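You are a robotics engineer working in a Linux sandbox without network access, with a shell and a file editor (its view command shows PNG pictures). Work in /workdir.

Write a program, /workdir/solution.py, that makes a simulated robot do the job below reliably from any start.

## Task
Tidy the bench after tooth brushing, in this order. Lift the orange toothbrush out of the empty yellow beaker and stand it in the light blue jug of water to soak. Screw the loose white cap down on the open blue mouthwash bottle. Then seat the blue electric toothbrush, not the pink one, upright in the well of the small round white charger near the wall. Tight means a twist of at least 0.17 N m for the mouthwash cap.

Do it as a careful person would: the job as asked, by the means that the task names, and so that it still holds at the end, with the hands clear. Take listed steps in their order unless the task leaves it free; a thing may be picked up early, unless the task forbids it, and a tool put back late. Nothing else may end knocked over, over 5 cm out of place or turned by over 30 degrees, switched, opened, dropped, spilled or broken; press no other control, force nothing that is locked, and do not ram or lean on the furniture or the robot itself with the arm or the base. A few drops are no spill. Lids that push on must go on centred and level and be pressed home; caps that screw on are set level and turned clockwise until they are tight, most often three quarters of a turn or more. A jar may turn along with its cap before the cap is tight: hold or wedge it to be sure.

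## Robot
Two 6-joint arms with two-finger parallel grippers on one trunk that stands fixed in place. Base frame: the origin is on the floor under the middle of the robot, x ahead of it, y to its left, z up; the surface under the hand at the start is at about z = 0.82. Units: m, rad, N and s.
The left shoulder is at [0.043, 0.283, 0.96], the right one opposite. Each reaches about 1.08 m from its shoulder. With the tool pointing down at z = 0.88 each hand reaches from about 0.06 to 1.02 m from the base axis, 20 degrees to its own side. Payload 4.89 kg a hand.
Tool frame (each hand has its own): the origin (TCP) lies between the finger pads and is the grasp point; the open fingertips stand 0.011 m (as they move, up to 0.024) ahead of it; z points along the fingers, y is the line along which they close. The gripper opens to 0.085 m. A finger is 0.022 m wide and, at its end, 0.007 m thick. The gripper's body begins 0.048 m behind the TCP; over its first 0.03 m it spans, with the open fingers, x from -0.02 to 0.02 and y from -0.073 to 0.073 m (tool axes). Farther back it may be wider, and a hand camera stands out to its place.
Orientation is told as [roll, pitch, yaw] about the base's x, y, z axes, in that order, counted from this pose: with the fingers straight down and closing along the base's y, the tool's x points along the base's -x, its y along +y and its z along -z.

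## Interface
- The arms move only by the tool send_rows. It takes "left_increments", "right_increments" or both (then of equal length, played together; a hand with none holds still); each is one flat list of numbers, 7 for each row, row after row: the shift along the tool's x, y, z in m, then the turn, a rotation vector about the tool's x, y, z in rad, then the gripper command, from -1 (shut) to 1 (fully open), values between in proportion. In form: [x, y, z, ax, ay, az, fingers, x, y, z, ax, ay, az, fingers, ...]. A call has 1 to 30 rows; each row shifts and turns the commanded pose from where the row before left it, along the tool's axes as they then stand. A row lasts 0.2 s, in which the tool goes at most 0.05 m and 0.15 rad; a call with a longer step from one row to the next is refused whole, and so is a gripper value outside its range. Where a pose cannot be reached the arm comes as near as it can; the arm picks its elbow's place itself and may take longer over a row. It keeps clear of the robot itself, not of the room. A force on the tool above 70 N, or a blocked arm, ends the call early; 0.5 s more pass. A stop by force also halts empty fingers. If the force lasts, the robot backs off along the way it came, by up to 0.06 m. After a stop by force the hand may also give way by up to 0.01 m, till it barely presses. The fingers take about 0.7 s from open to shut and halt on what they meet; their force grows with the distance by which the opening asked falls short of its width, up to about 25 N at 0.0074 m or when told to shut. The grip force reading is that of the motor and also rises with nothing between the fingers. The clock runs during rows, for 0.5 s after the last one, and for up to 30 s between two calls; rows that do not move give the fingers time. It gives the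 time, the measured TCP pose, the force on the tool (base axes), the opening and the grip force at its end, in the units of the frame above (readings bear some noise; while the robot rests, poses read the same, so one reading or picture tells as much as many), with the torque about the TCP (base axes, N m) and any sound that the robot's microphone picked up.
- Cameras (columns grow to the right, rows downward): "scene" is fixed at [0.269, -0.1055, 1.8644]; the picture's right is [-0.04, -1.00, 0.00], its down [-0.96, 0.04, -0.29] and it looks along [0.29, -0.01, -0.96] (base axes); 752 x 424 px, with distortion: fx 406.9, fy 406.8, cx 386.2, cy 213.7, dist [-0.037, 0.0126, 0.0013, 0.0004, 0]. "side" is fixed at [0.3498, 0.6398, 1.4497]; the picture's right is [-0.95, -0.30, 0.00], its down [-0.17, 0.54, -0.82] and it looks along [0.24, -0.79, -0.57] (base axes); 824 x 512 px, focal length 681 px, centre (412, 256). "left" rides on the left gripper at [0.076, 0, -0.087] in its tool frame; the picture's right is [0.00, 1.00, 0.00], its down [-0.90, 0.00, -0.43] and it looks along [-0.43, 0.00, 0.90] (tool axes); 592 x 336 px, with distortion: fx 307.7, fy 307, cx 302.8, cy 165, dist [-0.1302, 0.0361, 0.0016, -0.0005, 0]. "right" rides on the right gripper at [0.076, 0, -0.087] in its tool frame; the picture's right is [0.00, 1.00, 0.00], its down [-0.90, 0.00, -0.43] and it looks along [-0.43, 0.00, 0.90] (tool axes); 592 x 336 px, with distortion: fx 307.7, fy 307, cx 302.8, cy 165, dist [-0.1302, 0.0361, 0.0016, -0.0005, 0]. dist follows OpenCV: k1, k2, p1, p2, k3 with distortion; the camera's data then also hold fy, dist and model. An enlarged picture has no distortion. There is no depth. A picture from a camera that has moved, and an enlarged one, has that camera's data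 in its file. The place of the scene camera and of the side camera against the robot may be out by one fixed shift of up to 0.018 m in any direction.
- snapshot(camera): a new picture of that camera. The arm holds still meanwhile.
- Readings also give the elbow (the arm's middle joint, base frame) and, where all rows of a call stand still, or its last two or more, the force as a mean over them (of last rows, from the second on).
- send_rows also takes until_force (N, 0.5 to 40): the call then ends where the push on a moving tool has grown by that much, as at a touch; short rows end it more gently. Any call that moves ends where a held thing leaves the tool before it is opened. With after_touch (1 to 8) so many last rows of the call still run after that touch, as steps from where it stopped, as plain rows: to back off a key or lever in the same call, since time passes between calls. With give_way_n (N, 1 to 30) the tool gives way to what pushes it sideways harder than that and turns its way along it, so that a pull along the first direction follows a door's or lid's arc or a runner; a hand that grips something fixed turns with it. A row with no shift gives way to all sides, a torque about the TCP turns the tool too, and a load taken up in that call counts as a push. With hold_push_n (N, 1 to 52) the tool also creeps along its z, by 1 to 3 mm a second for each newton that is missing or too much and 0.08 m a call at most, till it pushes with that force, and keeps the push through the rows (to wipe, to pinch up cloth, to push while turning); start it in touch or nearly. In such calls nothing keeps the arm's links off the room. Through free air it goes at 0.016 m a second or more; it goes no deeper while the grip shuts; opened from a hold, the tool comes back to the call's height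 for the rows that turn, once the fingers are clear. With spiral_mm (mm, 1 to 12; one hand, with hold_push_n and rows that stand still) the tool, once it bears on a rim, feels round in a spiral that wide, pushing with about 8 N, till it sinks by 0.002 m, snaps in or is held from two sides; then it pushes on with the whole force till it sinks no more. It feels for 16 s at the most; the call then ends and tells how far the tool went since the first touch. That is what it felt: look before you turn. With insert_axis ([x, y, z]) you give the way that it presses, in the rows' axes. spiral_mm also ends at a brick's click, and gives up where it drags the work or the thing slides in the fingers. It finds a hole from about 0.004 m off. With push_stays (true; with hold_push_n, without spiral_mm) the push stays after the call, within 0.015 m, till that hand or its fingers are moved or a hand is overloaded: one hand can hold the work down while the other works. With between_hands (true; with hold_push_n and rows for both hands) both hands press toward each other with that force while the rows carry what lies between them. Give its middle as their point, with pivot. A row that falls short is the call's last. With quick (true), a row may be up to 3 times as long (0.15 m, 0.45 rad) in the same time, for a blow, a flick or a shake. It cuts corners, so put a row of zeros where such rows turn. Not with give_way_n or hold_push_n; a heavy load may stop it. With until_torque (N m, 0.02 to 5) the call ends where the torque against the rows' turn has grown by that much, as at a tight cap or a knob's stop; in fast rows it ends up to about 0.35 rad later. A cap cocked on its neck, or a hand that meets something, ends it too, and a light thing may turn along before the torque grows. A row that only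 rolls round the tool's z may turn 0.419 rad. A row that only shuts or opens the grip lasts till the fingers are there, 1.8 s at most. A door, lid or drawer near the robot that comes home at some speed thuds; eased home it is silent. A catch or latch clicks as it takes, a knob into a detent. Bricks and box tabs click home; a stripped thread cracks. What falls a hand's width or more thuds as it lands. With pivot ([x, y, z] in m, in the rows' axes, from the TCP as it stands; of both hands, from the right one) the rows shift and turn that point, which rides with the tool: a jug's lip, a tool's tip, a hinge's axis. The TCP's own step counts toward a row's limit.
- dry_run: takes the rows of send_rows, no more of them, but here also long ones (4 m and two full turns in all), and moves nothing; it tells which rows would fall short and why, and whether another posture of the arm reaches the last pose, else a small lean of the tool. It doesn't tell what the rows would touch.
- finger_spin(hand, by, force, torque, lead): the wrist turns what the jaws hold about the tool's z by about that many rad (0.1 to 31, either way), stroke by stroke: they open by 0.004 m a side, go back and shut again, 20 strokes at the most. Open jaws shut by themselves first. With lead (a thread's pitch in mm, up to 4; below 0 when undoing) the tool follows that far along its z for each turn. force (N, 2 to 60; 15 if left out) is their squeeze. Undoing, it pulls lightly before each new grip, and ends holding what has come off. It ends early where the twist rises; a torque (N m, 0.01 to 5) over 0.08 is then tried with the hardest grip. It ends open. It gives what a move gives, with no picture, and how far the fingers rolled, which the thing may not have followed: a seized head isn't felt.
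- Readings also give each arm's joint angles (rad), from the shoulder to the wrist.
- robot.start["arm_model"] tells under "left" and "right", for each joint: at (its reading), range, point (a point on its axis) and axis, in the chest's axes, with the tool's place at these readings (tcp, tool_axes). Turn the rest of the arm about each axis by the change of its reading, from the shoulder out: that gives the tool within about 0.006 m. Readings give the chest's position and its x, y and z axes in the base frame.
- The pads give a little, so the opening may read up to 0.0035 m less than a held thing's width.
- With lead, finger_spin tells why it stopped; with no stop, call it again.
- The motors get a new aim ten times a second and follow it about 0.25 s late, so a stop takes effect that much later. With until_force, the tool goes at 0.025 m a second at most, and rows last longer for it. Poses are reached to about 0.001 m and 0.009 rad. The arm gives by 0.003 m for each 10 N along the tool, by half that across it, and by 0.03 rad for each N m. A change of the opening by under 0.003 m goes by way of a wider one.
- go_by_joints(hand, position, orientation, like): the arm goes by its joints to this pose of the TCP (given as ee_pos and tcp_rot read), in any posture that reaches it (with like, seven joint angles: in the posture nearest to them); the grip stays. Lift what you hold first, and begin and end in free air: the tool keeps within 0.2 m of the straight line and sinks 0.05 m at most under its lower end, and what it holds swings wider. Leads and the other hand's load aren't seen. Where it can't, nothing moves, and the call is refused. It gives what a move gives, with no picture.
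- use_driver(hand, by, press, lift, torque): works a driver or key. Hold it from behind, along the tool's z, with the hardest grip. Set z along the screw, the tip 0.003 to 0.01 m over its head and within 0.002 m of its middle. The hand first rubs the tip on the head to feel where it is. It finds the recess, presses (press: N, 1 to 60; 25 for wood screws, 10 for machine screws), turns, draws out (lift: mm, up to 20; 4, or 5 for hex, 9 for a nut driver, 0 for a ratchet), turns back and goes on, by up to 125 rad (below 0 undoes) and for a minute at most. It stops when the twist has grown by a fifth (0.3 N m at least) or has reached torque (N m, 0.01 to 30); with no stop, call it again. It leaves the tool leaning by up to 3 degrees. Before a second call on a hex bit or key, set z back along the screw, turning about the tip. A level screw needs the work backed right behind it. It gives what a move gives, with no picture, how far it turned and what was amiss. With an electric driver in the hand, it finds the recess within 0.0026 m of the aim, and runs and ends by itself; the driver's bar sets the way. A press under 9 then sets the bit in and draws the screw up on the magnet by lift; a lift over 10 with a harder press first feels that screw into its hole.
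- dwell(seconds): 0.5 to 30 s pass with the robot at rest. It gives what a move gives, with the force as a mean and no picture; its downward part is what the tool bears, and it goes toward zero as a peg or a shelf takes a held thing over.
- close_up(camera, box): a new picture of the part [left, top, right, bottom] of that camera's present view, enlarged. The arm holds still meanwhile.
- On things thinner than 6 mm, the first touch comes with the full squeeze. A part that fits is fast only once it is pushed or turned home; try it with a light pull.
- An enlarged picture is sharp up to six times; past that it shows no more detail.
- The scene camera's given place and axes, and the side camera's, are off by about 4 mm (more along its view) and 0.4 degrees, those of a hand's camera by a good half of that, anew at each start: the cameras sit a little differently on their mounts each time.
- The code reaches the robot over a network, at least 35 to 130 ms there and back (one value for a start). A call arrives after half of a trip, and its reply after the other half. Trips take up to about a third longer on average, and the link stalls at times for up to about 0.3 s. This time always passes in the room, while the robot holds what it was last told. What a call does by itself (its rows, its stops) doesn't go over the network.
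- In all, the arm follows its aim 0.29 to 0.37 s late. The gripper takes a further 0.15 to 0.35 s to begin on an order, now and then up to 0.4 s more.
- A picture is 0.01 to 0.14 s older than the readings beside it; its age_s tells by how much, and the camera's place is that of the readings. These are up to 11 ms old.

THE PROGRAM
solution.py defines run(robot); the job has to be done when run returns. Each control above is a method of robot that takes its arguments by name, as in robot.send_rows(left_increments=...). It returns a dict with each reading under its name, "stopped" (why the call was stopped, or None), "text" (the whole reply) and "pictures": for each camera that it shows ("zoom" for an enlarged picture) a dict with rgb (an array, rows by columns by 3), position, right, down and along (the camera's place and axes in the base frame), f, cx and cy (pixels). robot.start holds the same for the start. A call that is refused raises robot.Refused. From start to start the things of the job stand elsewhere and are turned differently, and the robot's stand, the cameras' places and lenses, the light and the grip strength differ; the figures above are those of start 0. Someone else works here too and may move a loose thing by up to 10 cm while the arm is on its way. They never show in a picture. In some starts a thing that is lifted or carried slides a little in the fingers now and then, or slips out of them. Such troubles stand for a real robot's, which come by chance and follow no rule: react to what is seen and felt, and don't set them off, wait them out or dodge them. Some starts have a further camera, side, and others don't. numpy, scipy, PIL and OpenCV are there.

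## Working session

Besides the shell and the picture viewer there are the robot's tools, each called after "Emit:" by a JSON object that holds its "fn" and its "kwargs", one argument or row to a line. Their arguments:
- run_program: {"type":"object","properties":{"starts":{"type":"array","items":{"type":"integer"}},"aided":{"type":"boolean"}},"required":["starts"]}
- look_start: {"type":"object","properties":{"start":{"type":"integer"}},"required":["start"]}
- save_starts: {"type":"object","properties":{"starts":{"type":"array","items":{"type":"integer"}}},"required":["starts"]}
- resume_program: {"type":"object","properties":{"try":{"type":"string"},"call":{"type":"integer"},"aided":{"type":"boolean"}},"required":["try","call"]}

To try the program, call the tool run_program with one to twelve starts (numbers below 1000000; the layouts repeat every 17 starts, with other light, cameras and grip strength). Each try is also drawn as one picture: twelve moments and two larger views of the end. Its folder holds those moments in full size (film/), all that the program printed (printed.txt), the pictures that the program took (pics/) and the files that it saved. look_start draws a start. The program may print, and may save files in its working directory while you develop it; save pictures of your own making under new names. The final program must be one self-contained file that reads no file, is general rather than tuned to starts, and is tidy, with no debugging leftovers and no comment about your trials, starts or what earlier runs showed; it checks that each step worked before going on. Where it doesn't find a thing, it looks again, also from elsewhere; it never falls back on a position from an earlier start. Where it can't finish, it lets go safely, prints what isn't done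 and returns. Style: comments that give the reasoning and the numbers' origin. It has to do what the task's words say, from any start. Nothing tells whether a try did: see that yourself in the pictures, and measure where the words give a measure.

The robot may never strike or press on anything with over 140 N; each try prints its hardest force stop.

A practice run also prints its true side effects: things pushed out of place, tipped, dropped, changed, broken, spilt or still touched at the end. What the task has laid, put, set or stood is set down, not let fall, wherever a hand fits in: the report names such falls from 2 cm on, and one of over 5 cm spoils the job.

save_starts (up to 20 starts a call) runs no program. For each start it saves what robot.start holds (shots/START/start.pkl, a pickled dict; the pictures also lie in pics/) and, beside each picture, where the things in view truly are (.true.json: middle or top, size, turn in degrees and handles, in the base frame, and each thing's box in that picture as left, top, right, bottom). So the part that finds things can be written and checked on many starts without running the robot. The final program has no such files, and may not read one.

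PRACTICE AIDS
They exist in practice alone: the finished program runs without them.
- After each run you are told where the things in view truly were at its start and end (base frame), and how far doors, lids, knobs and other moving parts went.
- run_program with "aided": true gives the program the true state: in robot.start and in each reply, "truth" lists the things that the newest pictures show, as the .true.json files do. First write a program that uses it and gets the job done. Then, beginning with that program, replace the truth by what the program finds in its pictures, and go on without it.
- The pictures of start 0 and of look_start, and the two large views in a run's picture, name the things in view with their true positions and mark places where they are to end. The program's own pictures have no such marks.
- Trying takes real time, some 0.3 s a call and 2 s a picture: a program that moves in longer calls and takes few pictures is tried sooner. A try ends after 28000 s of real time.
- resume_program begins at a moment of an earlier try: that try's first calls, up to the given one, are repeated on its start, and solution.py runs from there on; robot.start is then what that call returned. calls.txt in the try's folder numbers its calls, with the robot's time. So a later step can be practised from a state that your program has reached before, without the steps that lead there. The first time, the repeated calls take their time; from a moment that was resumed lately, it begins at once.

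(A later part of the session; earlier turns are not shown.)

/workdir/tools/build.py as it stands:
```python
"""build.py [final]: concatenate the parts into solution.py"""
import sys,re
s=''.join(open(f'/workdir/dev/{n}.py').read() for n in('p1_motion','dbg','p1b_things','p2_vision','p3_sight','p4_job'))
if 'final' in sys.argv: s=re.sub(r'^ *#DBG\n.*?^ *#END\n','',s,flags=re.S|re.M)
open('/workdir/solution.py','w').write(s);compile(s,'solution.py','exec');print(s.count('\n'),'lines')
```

View /workdir/out/capview.png

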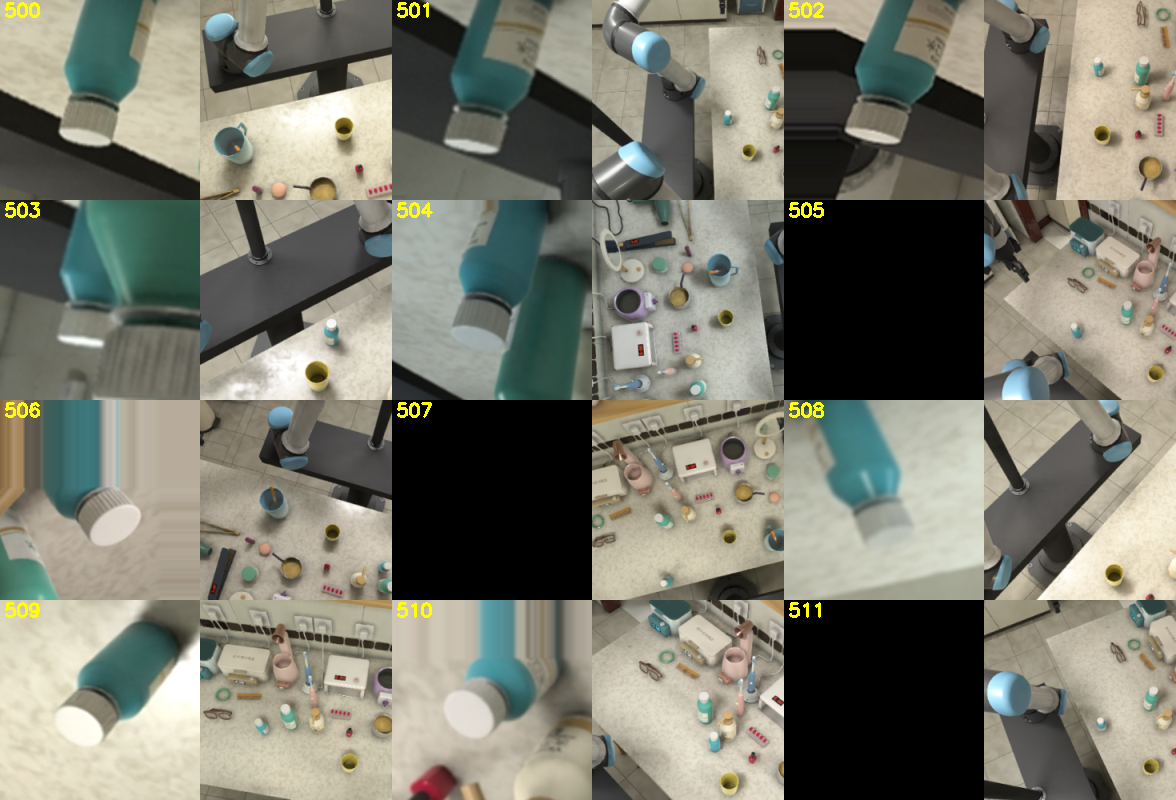

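Emit:
{"fn": "run_program", "kwargs": {
  "starts": [512,513,514,515,516,517,518,519,520,521,533,550]
}}

```text
start 512: the program ran to its end; ended at 519 s after 358 calls; force stops 0; side effects: none; picture: runs/039_start512/film.png
truly, at the start (base frame, m): toothbrush middle [0.5, -0.022, 0.918], turned -90.0 degrees; mouthwash bottle middle [0.594, 0.359, 0.874], turned 55.0 degrees; electric toothbrush middle [0.77, 0.25, 0.941], turned -90.0 degrees; toothbrush charger well top [0.899, 0.222, 0.834], turned -71.0 degrees; mouthwash cap middle [0.655, 0.27, 0.982], turned -90.0 degrees; water jug middle [0.382, -0.09, 0.895], turned 109.0 degrees; mouthwash bottle middle [0.655, 0.27, 0.904], turned -90.0 degrees; beaker middle [0.5, -0.02, 0.865], turned -90.0 degrees; folded glasses middle [0.65, 0.62, 0.841], turned -85.0 degrees; toothbrush key middle [0.753, 0.25, 0.92], slid to -0.0 (shut 0.0, open 0.003); comb middle [0.765, 0.51, 0.822], turned -82.0 degrees; hand soap pump middle [0.654, 0.15, 0.975], slid to -0.0 (shut 0.0, open 0.012); UV start key middle [0.842, 0.505, 0.865], slid to -0.0 (shut 0.0, open 0.003); nail polish cap middle [0.65, 0.0, 0.858], turned -90.0 degrees; steamer switch middle [0.831, 0.36, 0.836], turned to -9.0 degrees (shut -9.0, open 9.0); toothbrush key middle [0.753, 0.185, 0.92], slid to -0.0 (shut 0.0, open 0.003)
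truly, at the end (base frame, m): toothbrush middle [0.393, -0.1, 0.909], turned -147.0 degrees; jug top [0.387, -0.105, 0.824], turned 109.0 degrees; mouthwash bottle middle [0.595, 0.358, 0.874], turned 56.0 degrees; electric toothbrush middle [0.899, 0.222, 0.955], turned -36.0 degrees; toothbrush charger well top [0.899, 0.222, 0.834], turned -71.0 degrees; mouthwash cap middle [0.595, 0.358, 0.923], turned 4.0 degrees
truly, parts that move: toothbrush key slides from 0 (shut) to 3 (open) mm: -0 at the start, -0 to -0 on the way, -0 at the end; hand soap pump slides from 0 (shut) to 12 (open) mm: -0 at the start, -0 to -0 on the way, -0 at the end; UV start key slides from 0 (shut) to 3 (open) mm: -0 at the start, -0 to -0 on the way, -0 at the end; steamer switch turns from -9 (shut) to 9 (open) degrees: -9 at the start, -9 to -9 on the way, -9 at the end; nail lamp key slides from 0 (shut) to 3 (open) mm: -0 at the start, -0 to -0 on the way, -0 at the end; sun cream flip lid turns from 0 (shut) to 150 (open) degrees: -0 at the start, -0 to -0 on the way, -0 at the end; hand cream flip lid turns from 0 (shut) to 150 (open) degrees: -0 at the start, -0 to -0 on the way, -0 at the end; makeup mirror head turns from 0 (shut) to 35 (open) degrees: -0 at the start, -0 to -0 on the way, -0 at the end
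The cap is tight: it bore a twist of 0.29 N m.
The bench is tidy.

start 513: the program ran to its end; ended at 902 s after 704 calls; force stops 0; side effects: none; picture: runs/039_start513/film.png
truly, at the start (base frame, m): toothbrush middle [0.4, -0.072, 0.918], turned -90.0 degrees; mouthwash bottle middle [0.254, 0.132, 0.874], turned 116.0 degrees; electric toothbrush middle [0.67, 0.2, 0.941], turned -90.0 degrees; toothbrush charger well top [0.87, 0.169, 0.834], turned -85.0 degrees; mouthwash cap middle [0.555, 0.22, 0.982], turned -90.0 degrees; nail polish cap middle [0.55, -0.05, 0.858], turned -90.0 degrees; hand soap pump middle [0.554, 0.1, 0.975], slid to -0.0 (shut 0.0, open 0.012); toothbrush key middle [0.653, 0.2, 0.92], slid to -0.0 (shut 0.0, open 0.003); wax pot middle [0.59, -0.222, 0.864], turned -110.0 degrees; mouthwash bottle middle [0.555, 0.22, 0.904], turned -90.0 degrees; nail polish bottle middle [0.55, -0.05, 0.837], turned -90.0 degrees; beaker middle [0.4, -0.07, 0.865], turned -90.0 degrees; gel nail tip middle [0.64, -0.033, 0.849], turned -90.0 degrees; toothbrush key middle [0.653, 0.135, 0.92], slid to -0.0 (shut 0.0, open 0.003); gel nail tip middle [0.64, -0.014, 0.849], turned -90.0 degrees; steamer nozzle middle [0.861, 0.305, 1.056], turned to -0.0 degrees (shut 0.0, open 45.0)
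truly, at the end (base frame, m): toothbrush middle [0.383, -0.381, 0.909], turned 11.0 degrees; mouthwash bottle middle [0.254, 0.131, 0.874], turned 116.0 degrees; electric toothbrush middle [0.871, 0.171, 0.955], turned -3.0 degrees; toothbrush charger well top [0.87, 0.169, 0.834], turned -85.0 degrees; water jug middle [0.375, -0.372, 0.895], turned 165.0 degrees; folded glasses middle [0.55, 0.57, 0.841], turned -85.0 degrees; towel tongs middle [0.522, -0.605, 0.828], turned -90.0 degrees; lipstick cap middle [0.54, -0.42, 0.871], turned -90.0 degrees; sprung arm of the tongs middle [0.549, -0.62, 0.828], turned to 12.0 degrees (shut 0.0, open 12.0); lipstick middle [0.54, -0.42, 0.853], turned -90.0 degrees
truly, parts that move: hand soap pump slides from 0 (shut) to 12 (open) mm: -0 at the start, -0 to -0 on the way, -0 at the end; toothbrush key slides from 0 (shut) to 3 (open) mm: -0 at the start, -0 to -0 on the way, -0 at the end; steamer nozzle turns from 0 (shut) to 45 (open) degrees: -0 at the start, -0 to -0 on the way, -0 at the end; wax warmer dial turns from 0 (shut) to 180 (open) degrees: 0 at the start, 0 to 0 on the way, 0 at the end; nail lamp key slides from 0 (shut) to 3 (open) mm: -0 at the start, -0 to -0 on the way, -0 at the end; sprung arm of the tongs turns from 0 (shut) to 12 (open) degrees: 12 at the start, 12 to 12 on the way, 12 at the end; sun cream flip lid turns from 0 (shut) to 150 (open) degrees: -0 at the start, -0 to -0 on the way, -0 at the end; baby oil flip cap turns from 0 (shut) to 150 (open) degrees: -0 at the start, -0 to -0 on the way, -0 at the end
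Trouble in screwing the cap down on the mouthwash bottle: the right arm did not arrive: stopped in row 9 (right hand): the held thing left the tool; the commanded pose is now the measured one.
Trouble in screwing the cap down on the mouthwash bottle: the fingers missed the cap.
The cap is tight: it bore a twist of 0.26 N m.
The bench is tidy.

start 514: the program ran to its end; ended at 493 s after 357 calls; force stops 0; side effects: none; picture: runs/039_start514/film.png
truly, at the start (base frame, m): toothbrush middle [0.5, -0.122, 0.918], turned -90.0 degrees; mouthwash bottle middle [0.511, 0.353, 0.874], turned -131.0 degrees; electric toothbrush middle [0.77, 0.15, 0.941], turned -90.0 degrees; toothbrush charger well top [0.859, 0.125, 0.834], turned -67.0 degrees; mouthwash cap middle [0.655, 0.17, 0.982], turned -90.0 degrees; beaker middle [0.5, -0.12, 0.865], turned -90.0 degrees; hand soap pump middle [0.654, 0.05, 0.975], slid to -0.0 (shut 0.0, open 0.012); mouthwash bottle middle [0.655, 0.17, 0.904], turned -90.0 degrees; nail polish cap middle [0.65, -0.1, 0.858], turned -90.0 degrees; mouthwash cap middle [0.47, 0.03, 0.829], turned -90.0 degrees; nail polish bottle middle [0.65, -0.1, 0.837], turned -90.0 degrees; toothbrush key middle [0.753, 0.15, 0.92], slid to -0.0 (shut 0.0, open 0.003); hand soap bottle middle [0.665, 0.05, 0.886], turned -90.0 degrees; folded glasses middle [0.65, 0.52, 0.841], turned -85.0 degrees; gel nail tip middle [0.74, -0.083, 0.849], turned -90.0 degrees; wax pot middle [0.69, -0.272, 0.864], turned -110.0 degrees
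truly, at the end (base frame, m): toothbrush middle [0.417, -0.44, 0.909], turned -131.0 degrees; mouthwash bottle middle [0.511, 0.352, 0.874], turned -131.0 degrees; electric toothbrush middle [0.86, 0.125, 0.955], turned -58.0 degrees; toothbrush charger well top [0.859, 0.125, 0.834], turned -67.0 degrees; water jug middle [0.422, -0.459, 0.895], turned -55.0 degrees; mouthwash cap middle [0.511, 0.352, 0.923], turned 10.0 degrees
truly, parts that move: hand soap pump slides from 0 (shut) to 12 (open) mm: -0 at the start, -0 to -0 on the way, -0 at the end; toothbrush key slides from 0 (shut) to 3 (open) mm: -0 at the start, -0 to -0 on the way, -0 at the end; hand cream flip lid turns from 0 (shut) to 150 (open) degrees: -0 at the start, -0 to -0 on the way, -0 at the end; sun cream flip lid turns from 0 (shut) to 150 (open) degrees: -0 at the start, -0 to -0 on the way, -0 at the end; hand cream flip lid turns from 0 (shut) to 150 (open) degrees: -0 at the start, -0 to -0 on the way, -0 at the end; hand cream flip lid turns from 0 (shut) to 150 (open) degrees: -0 at the start, -0 to -0 on the way, -0 at the end; nail lamp key slides from 0 (shut) to 3 (open) mm: -0 at the start, -0 to -0 on the way, -0 at the end; makeup mirror head turns from 0 (shut) to 35 (open) degrees: -0 at the start, -0 to -0 on the way, -0 at the end
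The cap is tight: it bore a twist of 0.27 N m.
The bench is tidy.

start 515: the program ran to its end; ended at 664 s after 522 calls; force stops 0; side effects: none; picture: runs/039_start515/film.png
truly, at the start (base frame, m): toothbrush middle [0.5, -0.072, 0.918], turned -90.0 degrees; mouthwash bottle middle [0.648, 0.367, 0.874], turned 0.0 degrees; electric toothbrush middle [0.77, 0.2, 0.941], turned -90.0 degrees; toothbrush charger well top [0.905, 0.176, 0.834], turned 143.0 degrees; mouthwash cap middle [0.655, 0.22, 0.982], turned -90.0 degrees; hand soap pump middle [0.654, 0.1, 0.975], slid to -0.0 (shut 0.0, open 0.012); mouthwash bottle middle [0.655, 0.22, 0.904], turned -90.0 degrees; beaker middle [0.5, -0.07, 0.865], turned -90.0 degrees; toothbrush key middle [0.753, 0.2, 0.92], slid to -0.0 (shut 0.0, open 0.003); nail polish cap middle [0.65, -0.05, 0.858], turned -90.0 degrees; hand soap bottle middle [0.665, 0.1, 0.886], turned -90.0 degrees; mouthwash cap middle [0.47, 0.08, 0.829], turned -90.0 degrees; nail polish bottle middle [0.65, -0.05, 0.837], turned -90.0 degrees; electric toothbrush middle [0.77, 0.135, 0.941], turned -90.0 degrees; wax pot middle [0.69, -0.222, 0.864], turned -110.0 degrees; gel nail tip middle [0.74, -0.033, 0.849], turned -90.0 degrees
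truly, at the end (base frame, m): toothbrush middle [0.52, -0.414, 0.909], turned -145.0 degrees; mouthwash bottle middle [0.65, 0.365, 0.874], turned 0.0 degrees; electric toothbrush middle [0.904, 0.176, 0.955], turned -28.0 degrees; toothbrush charger well top [0.905, 0.176, 0.834], turned 143.0 degrees; water jug middle [0.496, -0.413, 0.895], turned 170.0 degrees
truly, parts that move: hand soap pump slides from 0 (shut) to 12 (open) mm: -0 at the start, -0 to -0 on the way, -0 at the end; toothbrush key slides from 0 (shut) to 3 (open) mm: -0 at the start, -0 to -0 on the way, -0 at the end; sun cream flip lid turns from 0 (shut) to 150 (open) degrees: -0 at the start, -0 to -0 on the way, -0 at the end; hand cream flip lid turns from 0 (shut) to 150 (open) degrees: -0 at the start, -0 to -0 on the way, -0 at the end; nail lamp key slides from 0 (shut) to 3 (open) mm: -0 at the start, -0 to -0 on the way, -0 at the end; makeup mirror head turns from 0 (shut) to 35 (open) degrees: -0 at the start, -0 to -0 on the way, -0 at the end; wax warmer dial turns from 0 (shut) to 180 (open) degrees: 0 at the start, 0 to 0 on the way, 0 at the end; straightener arm turns from -9 (shut) to 0 (open) degrees: -9 at the start, -9 to -9 on the way, -9 at the end
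Trouble in screwing the cap down on the mouthwash bottle: the right arm did not arrive: it fell short.
The cap is tight: it bore a twist of 0.28 N m.
The bench is tidy.

start 516: the program ran to its end; ended at 527 s after 388 calls; force stops 0; side effects: none; picture: runs/039_start516/film.png
truly, at the start (base frame, m): toothbrush middle [0.45, -0.072, 0.918], turned -90.0 degrees; mouthwash bottle middle [0.461, 0.37, 0.874], turned 112.0 degrees; electric toothbrush middle [0.72, 0.2, 0.941], turned -90.0 degrees; toothbrush charger well top [0.976, 0.135, 0.837], turned 34.0 degrees; mouthwash cap middle [0.605, 0.22, 0.982], turned -90.0 degrees; hand soap pump middle [0.604, 0.1, 0.975], slid to -0.0 (shut 0.0, open 0.012); mouthwash bottle middle [0.605, 0.22, 0.904], turned -90.0 degrees; toothbrush key middle [0.703, 0.2, 0.92], slid to -0.0 (shut 0.0, open 0.003); nail polish cap middle [0.6, -0.05, 0.858], turned -90.0 degrees; toothbrush key middle [0.703, 0.135, 0.92], slid to -0.0 (shut 0.0, open 0.003); beaker middle [0.45, -0.07, 0.865], turned -90.0 degrees; wax pot middle [0.64, -0.222, 0.864], turned -110.0 degrees; nail polish bottle middle [0.6, -0.05, 0.837], turned -90.0 degrees; steamer nozzle middle [0.911, 0.305, 1.056], turned to -0.0 degrees (shut 0.0, open 45.0); hand soap bottle middle [0.615, 0.1, 0.886], turned -90.0 degrees; electric toothbrush middle [0.72, 0.135, 0.941], turned -90.0 degrees
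truly, at the end (base frame, m): toothbrush middle [0.452, -0.488, 0.909], turned -141.0 degrees; mouthwash bottle middle [0.46, 0.371, 0.874], turned 112.0 degrees; electric toothbrush middle [0.97, 0.121, 0.959], turned 41.0 degrees; toothbrush charger well top [0.977, 0.134, 0.838], turned 32.0 degrees; water jug middle [0.458, -0.482, 0.895], turned 30.0 degrees; mouthwash cap middle [0.46, 0.371, 0.923], turned 8.0 degrees; towel tongs middle [0.572, -0.605, 0.828], turned -90.0 degrees; folded glasses middle [0.6, 0.57, 0.841], turned -85.0 degrees; lipstick cap middle [0.59, -0.42, 0.871], turned -90.0 degrees
truly, parts that move: hand soap pump slides from 0 (shut) to 12 (open) mm: -0 at the start, -0 to -0 on the way, -0 at the end; toothbrush key slides from 0 (shut) to 3 (open) mm: -0 at the start, -0 to -0 on the way, -0 at the end; steamer nozzle turns from 0 (shut) to 45 (open) degrees: -0 at the start, -0 to -0 on the way, -0 at the end; wax warmer dial turns from 0 (shut) to 180 (open) degrees: 0 at the start, 0 to 0 on the way, 0 at the end; sprung arm of the tongs turns from 0 (shut) to 12 (open) degrees: 12 at the start, 12 to 12 on the way, 12 at the end; sun cream flip lid turns from 0 (shut) to 150 (open) degrees: -0 at the start, -0 to -0 on the way, -0 at the end; hand cream flip lid turns from 0 (shut) to 150 (open) degrees: -0 at the start, -0 to -0 on the way, -0 at the end; baby oil flip cap turns from 0 (shut) to 150 (open) degrees: -0 at the start, -0 to -0 on the way, -0 at the end
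The cap is tight: it bore a twist of 0.29 N m.
The bench is tidy.

start 517: the program ran to its end; ended at 481 s after 346 calls; force stops 0; side effects: none; picture: runs/039_start517/film.png
truly, at the start (base frame, m): toothbrush middle [0.5, -0.072, 0.918], turned -90.0 degrees; mouthwash bottle middle [0.574, 0.277, 0.874], turned 30.0 degrees; electric toothbrush middle [0.77, 0.2, 0.941], turned -90.0 degrees; toothbrush charger well top [1.026, 0.136, 0.834], turned 101.0 degrees; mouthwash cap middle [0.655, 0.22, 0.982], turned -90.0 degrees; mouthwash bottle middle [0.655, 0.22, 0.904], turned -90.0 degrees; beaker middle [0.5, -0.07, 0.865], turned -90.0 degrees; hand soap pump middle [0.654, 0.1, 0.975], slid to -0.0 (shut 0.0, open 0.012); nail polish cap middle [0.65, -0.05, 0.858], turned -90.0 degrees; wax pot middle [0.69, -0.222, 0.864], turned -110.0 degrees; toothbrush key middle [0.753, 0.2, 0.92], slid to -0.0 (shut 0.0, open 0.003); nail polish bottle middle [0.65, -0.05, 0.837], turned -90.0 degrees; toothbrush key middle [0.753, 0.135, 0.92], slid to -0.0 (shut 0.0, open 0.003); hand soap bottle middle [0.665, 0.1, 0.886], turned -90.0 degrees; makeup sponge middle [0.655, -0.35, 0.834]; lipstick cap middle [0.64, -0.42, 0.871], turned -90.0 degrees
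truly, at the end (base frame, m): toothbrush middle [0.486, -0.454, 0.909], turned -148.0 degrees; mouthwash bottle middle [0.574, 0.276, 0.874], turned 30.0 degrees; electric toothbrush middle [1.024, 0.136, 0.955], turned -7.0 degrees; toothbrush charger well top [1.026, 0.136, 0.834], turned 101.0 degrees; water jug middle [0.468, -0.452, 0.895], turned 149.0 degrees
truly, parts that move: hand soap pump slides from 0 (shut) to 12 (open) mm: -0 at the start, -0 to -0 on the way, -0 at the end; toothbrush key slides from 0 (shut) to 3 (open) mm: -0 at the start, -0 to -0 on the way, -0 at the end; nail lamp key slides from 0 (shut) to 3 (open) mm: -0 at the start, -0 to -0 on the way, -0 at the end; makeup mirror head turns from 0 (shut) to 35 (open) degrees: -0 at the start, -0 to -0 on the way, -0 at the end; wax warmer dial turns from 0 (shut) to 180 (open) degrees: 0 at the start, 0 to 0 on the way, 0 at the end; straightener arm turns from -9 (shut) to 0 (open) degrees: -9 at the start, -9 to -9 on the way, -9 at the end; sprung arm of the tongs turns from 0 (shut) to 12 (open) degrees: 12 at the start, 12 to 12 on the way, 12 at the end; steamer nozzle turns from 0 (shut) to 45 (open) degrees: -0 at the start, -0 to -0 on the way, -0 at the end
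The cap is tight: it bore a twist of 0.29 N m.
The bench is tidy.

start 518: the program ran to its end; ended at 459 s after 364 calls; force stops 0; side effects: none; picture: runs/039_start518/film.png
truly, at the start (base frame, m): toothbrush middle [0.45, -0.022, 0.918], turned -90.0 degrees; mouthwash bottle middle [0.358, 0.179, 0.874], turned 93.0 degrees; electric toothbrush middle [0.72, 0.25, 0.941], turned -90.0 degrees; toothbrush charger well top [0.85, 0.227, 0.834], turned 176.0 degrees; mouthwash cap middle [0.605, 0.27, 0.982], turned -90.0 degrees; hand soap pump middle [0.604, 0.15, 0.975], slid to -0.0 (shut 0.0, open 0.012); nail polish cap middle [0.6, 0.0, 0.858], turned -90.0 degrees; wax pot middle [0.64, -0.172, 0.864], turned -110.0 degrees; mouthwash bottle middle [0.605, 0.27, 0.904], turned -90.0 degrees; nail polish bottle middle [0.6, 0.0, 0.837], turned -90.0 degrees; beaker middle [0.45, -0.02, 0.865], turned -90.0 degrees; wax warmer dial middle [0.768, -0.145, 0.857], turned to 0.0 degrees (shut 0.0, open 180.0); gel nail tip middle [0.69, 0.017, 0.849], turned -90.0 degrees; toothbrush key middle [0.703, 0.25, 0.92], slid to -0.0 (shut 0.0, open 0.003); gel nail tip middle [0.69, 0.036, 0.849], turned -90.0 degrees; hand soap bottle middle [0.615, 0.15, 0.886], turned -90.0 degrees
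truly, at the end (base frame, m): toothbrush middle [0.424, -0.415, 0.909], turned -123.0 degrees; mouthwash bottle middle [0.358, 0.179, 0.874], turned 94.0 degrees; electric toothbrush middle [0.85, 0.227, 0.955], turned -34.0 degrees; toothbrush charger well top [0.85, 0.227, 0.834], turned 176.0 degrees; water jug middle [0.402, -0.414, 0.895], turned 157.0 degrees; folded glasses middle [0.6, 0.62, 0.841], turned -85.0 degrees; towel tongs middle [0.572, -0.555, 0.828], turned -90.0 degrees
truly, parts that move: hand soap pump slides from 0 (shut) to 12 (open) mm: -0 at the start, -0 to -0 on the way, -0 at the end; wax warmer dial turns from 0 (shut) to 180 (open) degrees: 0 at the start, 0 to 0 on the way, 0 at the end; toothbrush key slides from 0 (shut) to 3 (open) mm: -0 at the start, -0 to -0 on the way, -0 at the end; nail lamp key slides from 0 (shut) to 3 (open) mm: -0 at the start, -0 to -0 on the way, -0 at the end; sprung arm of the tongs turns from 0 (shut) to 12 (open) degrees: 12 at the start, 12 to 12 on the way, 12 at the end; baby oil flip cap turns from 0 (shut) to 150 (open) degrees: -0 at the start, -0 to -0 on the way, -0 at the end; makeup mirror head turns from 0 (shut) to 35 (open) degrees: -0 at the start, -0 to -0 on the way, -0 at the end; straightener arm turns from -9 (shut) to 0 (open) degrees: -9 at the start, -9 to -9 on the way, -9 at the end
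The cap is tight: it bore a twist of 0.29 N m.
The bench is tidy.

start 519: the program ran to its end; ended at 460 s after 337 calls; force stops 0; side effects: none; picture: runs/039_start519/film.png
truly, at the start (base frame, m): toothbrush middle [0.5, -0.072, 0.918], turned -90.0 degrees; mouthwash bottle middle [0.46, 0.249, 0.874], turned 67.0 degrees; electric toothbrush middle [0.77, 0.2, 0.941], turned -90.0 degrees; toothbrush charger well top [0.925, 0.175, 0.834], turned -90.0 degrees; mouthwash cap middle [0.655, 0.22, 0.982], turned -90.0 degrees; mouthwash bottle middle [0.655, 0.22, 0.904], turned -90.0 degrees; hand soap pump middle [0.654, 0.1, 0.975], slid to -0.0 (shut 0.0, open 0.012); toothbrush key middle [0.753, 0.2, 0.92], slid to -0.0 (shut 0.0, open 0.003); hand soap bottle middle [0.665, 0.1, 0.886], turned -90.0 degrees; beaker middle [0.5, -0.07, 0.865], turned -90.0 degrees; electric toothbrush middle [0.77, 0.135, 0.941], turned -90.0 degrees; steamer switch middle [0.831, 0.31, 0.836], turned to -9.0 degrees (shut -9.0, open 9.0); nail polish cap middle [0.65, -0.05, 0.858], turned -90.0 degrees; comb middle [0.765, 0.46, 0.822], turned -82.0 degrees; steamer nozzle middle [0.961, 0.305, 1.056], turned to -0.0 degrees (shut 0.0, open 45.0); mouthwash cap middle [0.47, 0.08, 0.829], turned -90.0 degrees
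truly, at the end (base frame, m): toothbrush middle [0.486, -0.499, 0.909], turned -140.0 degrees; mouthwash bottle middle [0.46, 0.249, 0.874], turned 68.0 degrees; electric toothbrush middle [0.924, 0.176, 0.955], turned -20.0 degrees; toothbrush charger well top [0.925, 0.175, 0.834], turned -90.0 degrees; water jug middle [0.489, -0.512, 0.895], turned -42.0 degrees
truly, parts that move: hand soap pump slides from 0 (shut) to 12 (open) mm: -0 at the start, -0 to -0 on the way, -0 at the end; toothbrush key slides from 0 (shut) to 3 (open) mm: -0 at the start, -0 to -0 on the way, -0 at the end; steamer switch turns from -9 (shut) to 9 (open) degrees: -9 at the start, -9 to -9 on the way, -9 at the end; steamer nozzle turns from 0 (shut) to 45 (open) degrees: -0 at the start, -0 to -0 on the way, -0 at the end; sun cream flip lid turns from 0 (shut) to 150 (open) degrees: -0 at the start, -0 to -0 on the way, -0 at the end; hand cream flip lid turns from 0 (shut) to 150 (open) degrees: -0 at the start, -0 to -0 on the way, -0 at the end; baby oil flip cap turns from 0 (shut) to 150 (open) degrees: -0 at the start, -0 to -0 on the way, -0 at the end; nail lamp key slides from 0 (shut) to 3 (open) mm: -0 at the start, -0 to -0 on the way, -0 at the end
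The cap is tight: it bore a twist of 0.32 N m.
The bench is tidy.

start 520: the program ran to its end; ended at 469 s after 346 calls; force stops 0; side effects: none; picture: runs/039_start520/film.png
truly, at the start (base frame, m): toothbrush middle [0.45, -0.072, 0.918], turned -90.0 degrees; mouthwash bottle middle [0.35, 0.037, 0.874], turned 12.0 degrees; electric toothbrush middle [0.72, 0.2, 0.941], turned -90.0 degrees; toothbrush charger well top [0.812, 0.176, 0.834], turned -119.0 degrees; mouthwash cap middle [0.605, 0.22, 0.982], turned -90.0 degrees; hand soap pump middle [0.604, 0.1, 0.975], slid to -0.0 (shut 0.0, open 0.012); mouthwash bottle middle [0.605, 0.22, 0.904], turned -90.0 degrees; toothbrush key middle [0.703, 0.2, 0.92], slid to -0.0 (shut 0.0, open 0.003); toothbrush key middle [0.703, 0.135, 0.92], slid to -0.0 (shut 0.0, open 0.003); hand soap bottle middle [0.615, 0.1, 0.886], turned -90.0 degrees; electric toothbrush middle [0.72, 0.135, 0.941], turned -90.0 degrees; nail polish cap middle [0.6, -0.05, 0.858], turned -90.0 degrees; beaker middle [0.45, -0.07, 0.865], turned -90.0 degrees; wax pot middle [0.64, -0.222, 0.864], turned -110.0 degrees; nail polish bottle middle [0.6, -0.05, 0.837], turned -90.0 degrees; gel nail tip middle [0.69, 0.043, 0.849], turned -90.0 degrees
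truly, at the end (base frame, m): toothbrush middle [0.413, -0.402, 0.909], turned -118.0 degrees; mouthwash bottle middle [0.35, 0.038, 0.874], turned 13.0 degrees; electric toothbrush middle [0.811, 0.176, 0.955], turned -55.0 degrees; toothbrush charger well top [0.812, 0.176, 0.834], turned -119.0 degrees; water jug middle [0.428, -0.408, 0.895], turned 3.0 degrees; towel tongs middle [0.572, -0.605, 0.828], turned -90.0 degrees; folded glasses middle [0.6, 0.57, 0.841], turned -85.0 degrees; lipstick cap middle [0.59, -0.42, 0.871], turned -90.0 degrees; sprung arm of the tongs middle [0.598, -0.62, 0.828], turned to 12.0 degrees (shut 0.0, open 12.0)
truly, parts that move: hand soap pump slides from 0 (shut) to 12 (open) mm: -0 at the start, -0 to -0 on the way, -0 at the end; toothbrush key slides from 0 (shut) to 3 (open) mm: -0 at the start, -0 to -0 on the way, -0 at the end; wax warmer dial turns from 0 (shut) to 180 (open) degrees: 0 at the start, 0 to 0 on the way, 0 at the end; sprung arm of the tongs turns from 0 (shut) to 12 (open) degrees: 12 at the start, 12 to 12 on the way, 12 at the end; sun cream flip lid turns from 0 (shut) to 150 (open) degrees: -0 at the start, -0 to -0 on the way, -0 at the end; nail lamp key slides from 0 (shut) to 3 (open) mm: -0 at the start, -0 to -0 on the way, -0 at the end; baby oil flip cap turns from 0 (shut) to 150 (open) degrees: -0 at the start, -0 to -0 on the way, -0 at the end; makeup mirror head turns from 0 (shut) to 35 (open) degrees: -0 at the start, -0 to -0 on the way, -0 at the end
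The cap is tight: it bore a twist of 0.28 N m.
The bench is tidy.

start 521: the program ran to its end; ended at 539 s after 392 calls; force stops 0; side effects: none; picture: runs/039_start521/film.png
truly, at the start (base frame, m): toothbrush middle [0.45, -0.072, 0.918], turned -90.0 degrees; mouthwash bottle middle [0.602, 0.3, 0.874], turned -122.0 degrees; electric toothbrush middle [0.72, 0.2, 0.941], turned -90.0 degrees; toothbrush charger well top [0.875, 0.175, 0.834], turned -90.0 degrees; nail polish cap middle [0.6, -0.05, 0.858], turned -90.0 degrees; beaker middle [0.45, -0.07, 0.865], turned -90.0 degrees; mouthwash cap middle [0.605, 0.22, 0.982], turned -90.0 degrees; water jug middle [0.437, -0.281, 0.895], turned 177.0 degrees; nail polish bottle middle [0.6, -0.05, 0.837], turned -90.0 degrees; wax pot middle [0.64, -0.222, 0.864], turned -110.0 degrees; hand soap pump middle [0.604, 0.1, 0.975], slid to -0.0 (shut 0.0, open 0.012); gel nail tip middle [0.69, -0.033, 0.849], turned -90.0 degrees; gel nail tip middle [0.69, -0.014, 0.849], turned -90.0 degrees; gel nail tip middle [0.69, 0.005, 0.849], turned -90.0 degrees; gel nail tip middle [0.69, 0.024, 0.849], turned -90.0 degrees; hand soap bottle middle [0.615, 0.1, 0.886], turned -90.0 degrees
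truly, at the end (base frame, m): toothbrush middle [0.447, -0.279, 0.908], turned -21.0 degrees; mouthwash bottle middle [0.601, 0.301, 0.874], turned -122.0 degrees; electric toothbrush middle [0.876, 0.175, 0.955], turned -26.0 degrees; toothbrush charger well top [0.875, 0.175, 0.834], turned -90.0 degrees; towel tongs middle [0.572, -0.605, 0.828], turned -90.0 degrees; folded glasses middle [0.6, 0.57, 0.841], turned -85.0 degrees; lipstick cap middle [0.59, -0.42, 0.871], turned -90.0 degrees; sprung arm of the tongs middle [0.598, -0.62, 0.828], turned to 12.0 degrees (shut 0.0, open 12.0)
truly, parts that move: hand soap pump slides from 0 (shut) to 12 (open) mm: -0 at the start, -0 to -0 on the way, -0 at the end; wax warmer dial turns from 0 (shut) to 180 (open) degrees: 0 at the start, 0 to 0 on the way, 0 at the end; sprung arm of the tongs turns from 0 (shut) to 12 (open) degrees: 12 at the start, 12 to 12 on the way, 12 at the end; toothbrush key slides from 0 (shut) to 3 (open) mm: -0 at the start, -0 to -0 on the way, -0 at the end; sun cream flip lid turns from 0 (shut) to 150 (open) degrees: -0 at the start, -0 to -0 on the way, -0 at the end; nail lamp key slides from 0 (shut) to 3 (open) mm: -0 at the start, -0 to -0 on the way, -0 at the end; hand cream flip lid turns from 0 (shut) to 150 (open) degrees: -0 at the start, -0 to -0 on the way, -0 at the end; makeup mirror head turns from 0 (shut) to 35 (open) degrees: -0 at the start, -0 to -0 on the way, -0 at the end
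The cap is tight: it bore a twist of 0.29 N m.
The bench is tidy.

start 533: the program ran to its end; ended at 494 s after 392 calls; force stops 0; side effects: none; picture: runs/039_start533/film.png
truly, at the start (base frame, m): toothbrush middle [0.45, -0.072, 0.918], turned -90.0 degrees; jug top [0.444, -0.49, 0.824], turned 30.0 degrees; mouthwash bottle middle [0.461, 0.37, 0.874], turned 112.0 degrees; electric toothbrush middle [0.72, 0.2, 0.941], turned -90.0 degrees; toothbrush charger well top [0.976, 0.134, 0.837], turned 34.0 degrees; mouthwash cap middle [0.605, 0.22, 0.982], turned -90.0 degrees; hand soap pump middle [0.604, 0.1, 0.975], slid to -0.0 (shut 0.0, open 0.012); mouthwash bottle middle [0.605, 0.22, 0.904], turned -90.0 degrees; toothbrush key middle [0.703, 0.2, 0.92], slid to -0.0 (shut 0.0, open 0.003); hand soap bottle middle [0.615, 0.1, 0.886], turned -90.0 degrees; toothbrush key middle [0.703, 0.135, 0.92], slid to -0.0 (shut 0.0, open 0.003); beaker middle [0.45, -0.07, 0.865], turned -90.0 degrees; mouthwash cap middle [0.42, 0.08, 0.829], turned -90.0 degrees; electric toothbrush middle [0.72, 0.135, 0.941], turned -90.0 degrees; nail polish cap middle [0.6, -0.05, 0.858], turned -90.0 degrees; nail polish bottle middle [0.6, -0.05, 0.837], turned -90.0 degrees
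truly, at the end (base frame, m): toothbrush middle [0.452, -0.488, 0.909], turned -140.0 degrees; mouthwash bottle middle [0.462, 0.37, 0.874], turned 114.0 degrees; electric toothbrush middle [0.97, 0.12, 0.959], turned 43.0 degrees; toothbrush charger well top [0.977, 0.133, 0.838], turned 32.0 degrees; water jug middle [0.458, -0.482, 0.895], turned 30.0 degrees; mouthwash cap middle [0.462, 0.37, 0.923], turned 10.0 degrees; folded glasses middle [0.6, 0.57, 0.841], turned -85.0 degrees; towel tongs middle [0.572, -0.605, 0.828], turned -90.0 degrees; lipstick cap middle [0.59, -0.42, 0.871], turned -90.0 degrees
truly, parts that move: hand soap pump slides from 0 (shut) to 12 (open) mm: -0 at the start, -0 to -0 on the way, -0 at the end; toothbrush key slides from 0 (shut) to 3 (open) mm: -0 at the start, -0 to -0 on the way, -0 at the end; sprung arm of the tongs turns from 0 (shut) to 12 (open) degrees: 12 at the start, 12 to 12 on the way, 12 at the end; sun cream flip lid turns from 0 (shut) to 150 (open) degrees: -0 at the start, -0 to -0 on the way, -0 at the end; hand cream flip lid turns from 0 (shut) to 150 (open) degrees: -0 at the start, -0 to -0 on the way, -0 at the end; nail lamp key slides from 0 (shut) to 3 (open) mm: -0 at the start, -0 to -0 on the way, -0 at the end; makeup mirror head turns from 0 (shut) to 35 (open) degrees: -0 at the start, -0 to -0 on the way, -0 at the end; wax warmer dial turns from 0 (shut) to 180 (open) degrees: 0 at the start, 0 to 0 on the way, 0 at the end
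The cap is tight: it bore a twist of 0.29 N m.
The bench is tidy.

start 550: the program ran to its end; ended at 485 s after 356 calls; force stops 0; side effects: none; picture: runs/039_start550/film.png
truly, at the start (base frame, m): toothbrush middle [0.45, -0.072, 0.918], turned -90.0 degrees; jug top [0.444, -0.49, 0.824], turned 30.0 degrees; mouthwash bottle middle [0.461, 0.37, 0.874], turned 112.0 degrees; electric toothbrush middle [0.72, 0.2, 0.941], turned -90.0 degrees; toothbrush charger well top [0.976, 0.135, 0.837], turned 34.0 degrees; mouthwash cap middle [0.605, 0.22, 0.982], turned -90.0 degrees; toothbrush key middle [0.703, 0.2, 0.92], slid to -0.0 (shut 0.0, open 0.003); mouthwash bottle middle [0.605, 0.22, 0.904], turned -90.0 degrees; steamer nozzle middle [0.911, 0.305, 1.056], turned to -0.0 degrees (shut 0.0, open 45.0); toothbrush key middle [0.703, 0.135, 0.92], slid to -0.0 (shut 0.0, open 0.003); hand soap pump middle [0.604, 0.1, 0.975], slid to -0.0 (shut 0.0, open 0.012); steamer switch middle [0.781, 0.31, 0.836], turned to -9.0 degrees (shut -9.0, open 9.0); UV start key middle [0.792, 0.455, 0.865], slid to -0.0 (shut 0.0, open 0.003); nail polish cap middle [0.6, -0.05, 0.858], turned -90.0 degrees; electric toothbrush middle [0.72, 0.135, 0.941], turned -90.0 degrees; comb middle [0.715, 0.46, 0.822], turned -82.0 degrees
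truly, at the end (base frame, m): toothbrush middle [0.452, -0.488, 0.909], turned -140.0 degrees; mouthwash bottle middle [0.461, 0.371, 0.874], turned 112.0 degrees; electric toothbrush middle [0.971, 0.12, 0.959], turned 0.0 degrees; toothbrush charger well top [0.977, 0.133, 0.838], turned 32.0 degrees; water jug middle [0.458, -0.482, 0.895], turned 30.0 degrees; mouthwash cap middle [0.461, 0.371, 0.923], turned 8.0 degrees; towel tongs middle [0.572, -0.605, 0.828], turned -90.0 degrees; folded glasses middle [0.6, 0.57, 0.841], turned -85.0 degrees; lipstick cap middle [0.59, -0.42, 0.871], turned -90.0 degrees; sprung arm of the tongs middle [0.599, -0.62, 0.828], turned to 12.0 degrees (shut 0.0, open 12.0)
truly, parts that move: toothbrush key slides from 0 (shut) to 3 (open) mm: -0 at the start, -0 to -0 on the way, -0 at the end; steamer nozzle turns from 0 (shut) to 45 (open) degrees: -0 at the start, -0 to -0 on the way, -0 at the end; hand soap pump slides from 0 (shut) to 12 (open) mm: -0 at the start, -0 to -0 on the way, -0 at the end; steamer switch turns from -9 (shut) to 9 (open) degrees: -9 at the start, -9 to -9 on the way, -9 at the end; UV start key slides from 0 (shut) to 3 (open) mm: -0 at the start, -0 to -0 on the way, -0 at the end; wax warmer dial turns from 0 (shut) to 180 (open) degrees: 0 at the start, 0 to 0 on the way, 0 at the end; sprung arm of the tongs turns from 0 (shut) to 12 (open) degrees: 12 at the start, 12 to 12 on the way, 12 at the end; sun cream flip lid turns from 0 (shut) to 150 (open) degrees: -0 at the start, -0 to -0 on the way, -0 at the end
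The cap is tight: it bore a twist of 0.27 N m.
The bench is tidy.
```

```bash
cd /workdir; ls runs/039_start515 | head; head -3 runs/039_start515/calls.txt | cut -c1-200; awk 'NR>=150 && NR<=262' runs/039_start515/calls.txt | cut -c1-60 | awk '{printf "%s | ", $0} NR%3==0{print ""}'; python3 tools/capview.py 039 512:.595,.358 513:.254,.131 514:.511,.352 515:.65,.365 516:.46,.371 517:.574,.276 518:.358,.179 519:.46,.249 520:.35,.038 521:.601,.301 533:.462,.37 550:.461,.371
```

```text
calls.txt
film
film.png
pics
printed.txt
solution.py
1 0.1 s dry_run
2 3.0 s send_rows
3 3.0 s dry_run
150 148.3 s dry_run | 151 150.2 s send_rows | 152 150.3 s snapshot | 
153 150.5 s dry_run | 154 153.8 s send_rows | 155 156.0 s send_rows | 
156 157.9 s send_rows | 157 159.0 s send_rows | 158 160.1 s send_rows | 
159 161.2 s send_rows | 160 167.9 s send_rows | 161 169.7 s send_rows | 
162 176.3 s send_rows | 163 178.0 s send_rows | 164 179.8 s send_rows | 
165 180.0 s dry_run | 166 182.1 s send_rows | 167 184.8 s send_rows | 
168 184.8 s close_up | 169 184.9 s dry_run | 170 187.2 s send_rows | 
171 187.3 s dry_run | 172 190.6 s send_rows | 173 192.1 s send_rows | 
174 192.2 s close_up | 175 192.3 s dry_run | 176 193.8 s send_rows | 
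177 193.9 s close_up | 178 194.1 s dry_run | 179 196.9 s send_rows | 
180 197.0 s close_up | 181 197.2 s dry_run | 182 200.1 s send_rows | 
183 201.5 s send_rows | 184 201.6 s close_up | 185 201.7 s dry_run | 
186 204.6 s send_rows | 187 204.7 s close_up | 188 208.4 s dry_run | 
189 211.2 s send_rows | 190 212.7 s send_rows | 191 212.9 s dry_run | 
192 216.2 s send_rows | 193 219.2 s send_rows | 194 220.7 s send_rows | 
195 220.8 s close_up | 196 220.9 s dry_run | 197 222.3 s send_rows | 
198 225.6 s send_rows | 199 228.9 s send_rows | 200 232.2 s send_rows | 
201 234.7 s send_rows | 202 237.9 s send_rows | 203 239.6 s send_rows | 
204 240.6 s send_rows | 205 242.1 s send_rows | 206 243.2 s send_rows | 
207 244.3 s send_rows | 208 245.3 s send_rows | 209 247.4 s send_rows | 
210 247.6 s dry_run | 211 250.9 s send_rows | 212 253.6 s send_rows | 
213 255.0 s send_rows | 214 255.1 s close_up | 215 255.2 s dry_run | 
216 256.5 s send_rows | 217 258.8 s send_rows | 218 258.9 s close_up | 
219 259.1 s dry_run | 220 260.5 s send_rows | 221 262.2 s send_rows | 
222 262.3 s close_up | 223 262.6 s dry_run | 224 265.4 s send_rows | 
225 265.5 s close_up | 226 265.6 s dry_run | 227 268.8 s send_rows | 
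228 272.1 s send_rows | 229 275.4 s send_rows | 230 275.4 s close_up | 
231 275.5 s close_up | 232 275.6 s snapshot | 233 275.6 s close_up | 
234 275.7 s close_up | 235 275.9 s dry_run | 236 277.2 s send_rows | 
237 277.2 s close_up | 238 277.3 s close_up | 239 277.3 s snapshot | 
240 277.4 s close_up | 241 277.5 s close_up | 242 277.7 s dry_run | 
243 280.6 s send_rows | 244 280.6 s close_up | 245 280.8 s dry_run | 
246 283.7 s send_rows | 247 283.7 s close_up | 248 283.8 s dry_run | 
249 287.1 s send_rows | 250 288.4 s send_rows | 251 288.4 s close_up | 
252 291.9 s send_rows | 253 293.6 s send_rows | 254 295.1 s send_rows | 
255 295.1 s dry_run | 256 298.0 s send_rows | 257 299.7 s send_rows | 
258 300.8 s send_rows | 259 301.8 s send_rows | 260 302.9 s send_rows | 
261 304.0 s send_rows | 262 307.9 s send_rows | 
```

View /workdir/out/capview.png

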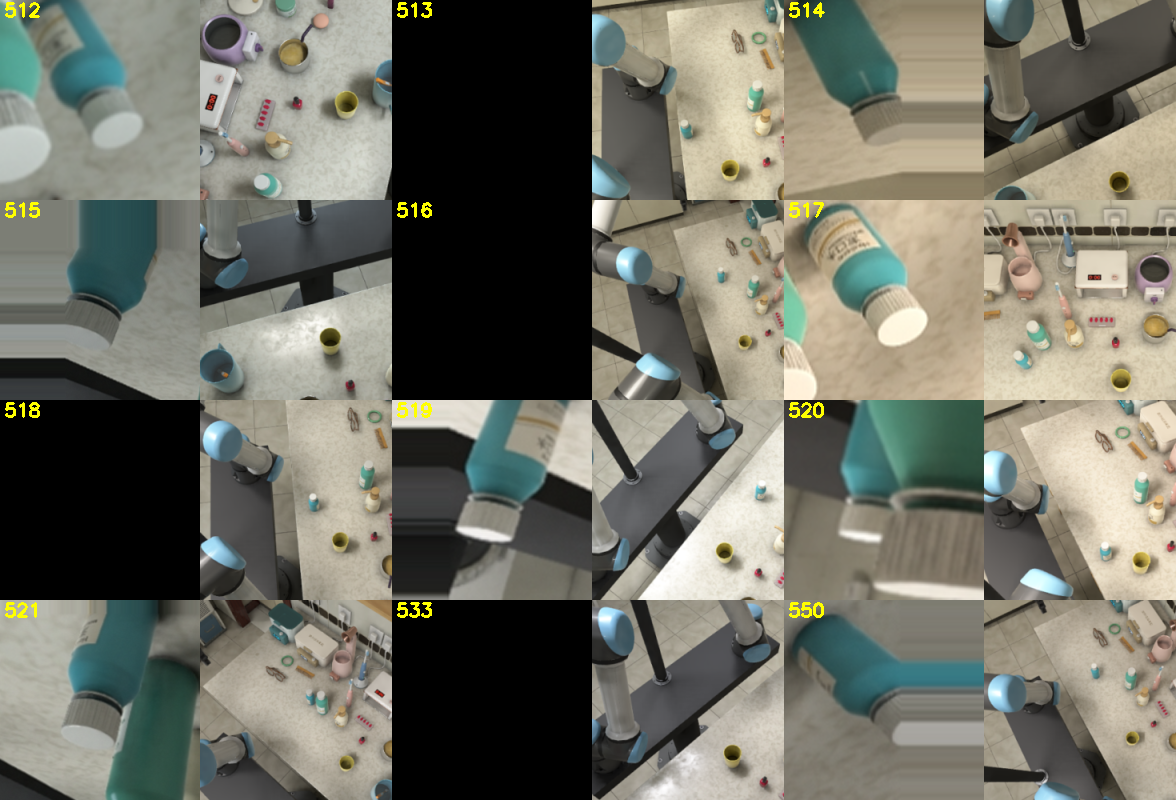

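```bash
cd /workdir; awk 'NR>=262 && NR<=290' runs/039_start515/calls.txt | tr '\n' '|'; python3 tools/build.py
```

```text
262 307.9 s send_rows|263 325.2 s send_rows|264 326.7 s send_rows|265 329.4 s send_rows|266 331.3 s send_rows|267 333.2 s send_rows|268 333.3 s dry_run|269 334.8 s send_rows|270 338.1 s send_rows|271 341.3 s send_rows|272 344.6 s send_rows|273 346.3 s send_rows|274 347.4 s send_rows|275 348.9 s send_rows|276 349.9 s send_rows|277 352.1 s send_rows|278 353.5 s send_rows|279 355.4 s send_rows|280 357.9 s send_rows|281 357.9 s dry_run|282 361.2 s send_rows|283 363.9 s send_rows|284 364.0 s dry_run|285 365.6 s send_rows|286 365.7 s snapshot|287 365.8 s dry_run|288 367.2 s send_rows|289 367.3 s snapshot|290 367.4 s dry_run|2075 lines
```

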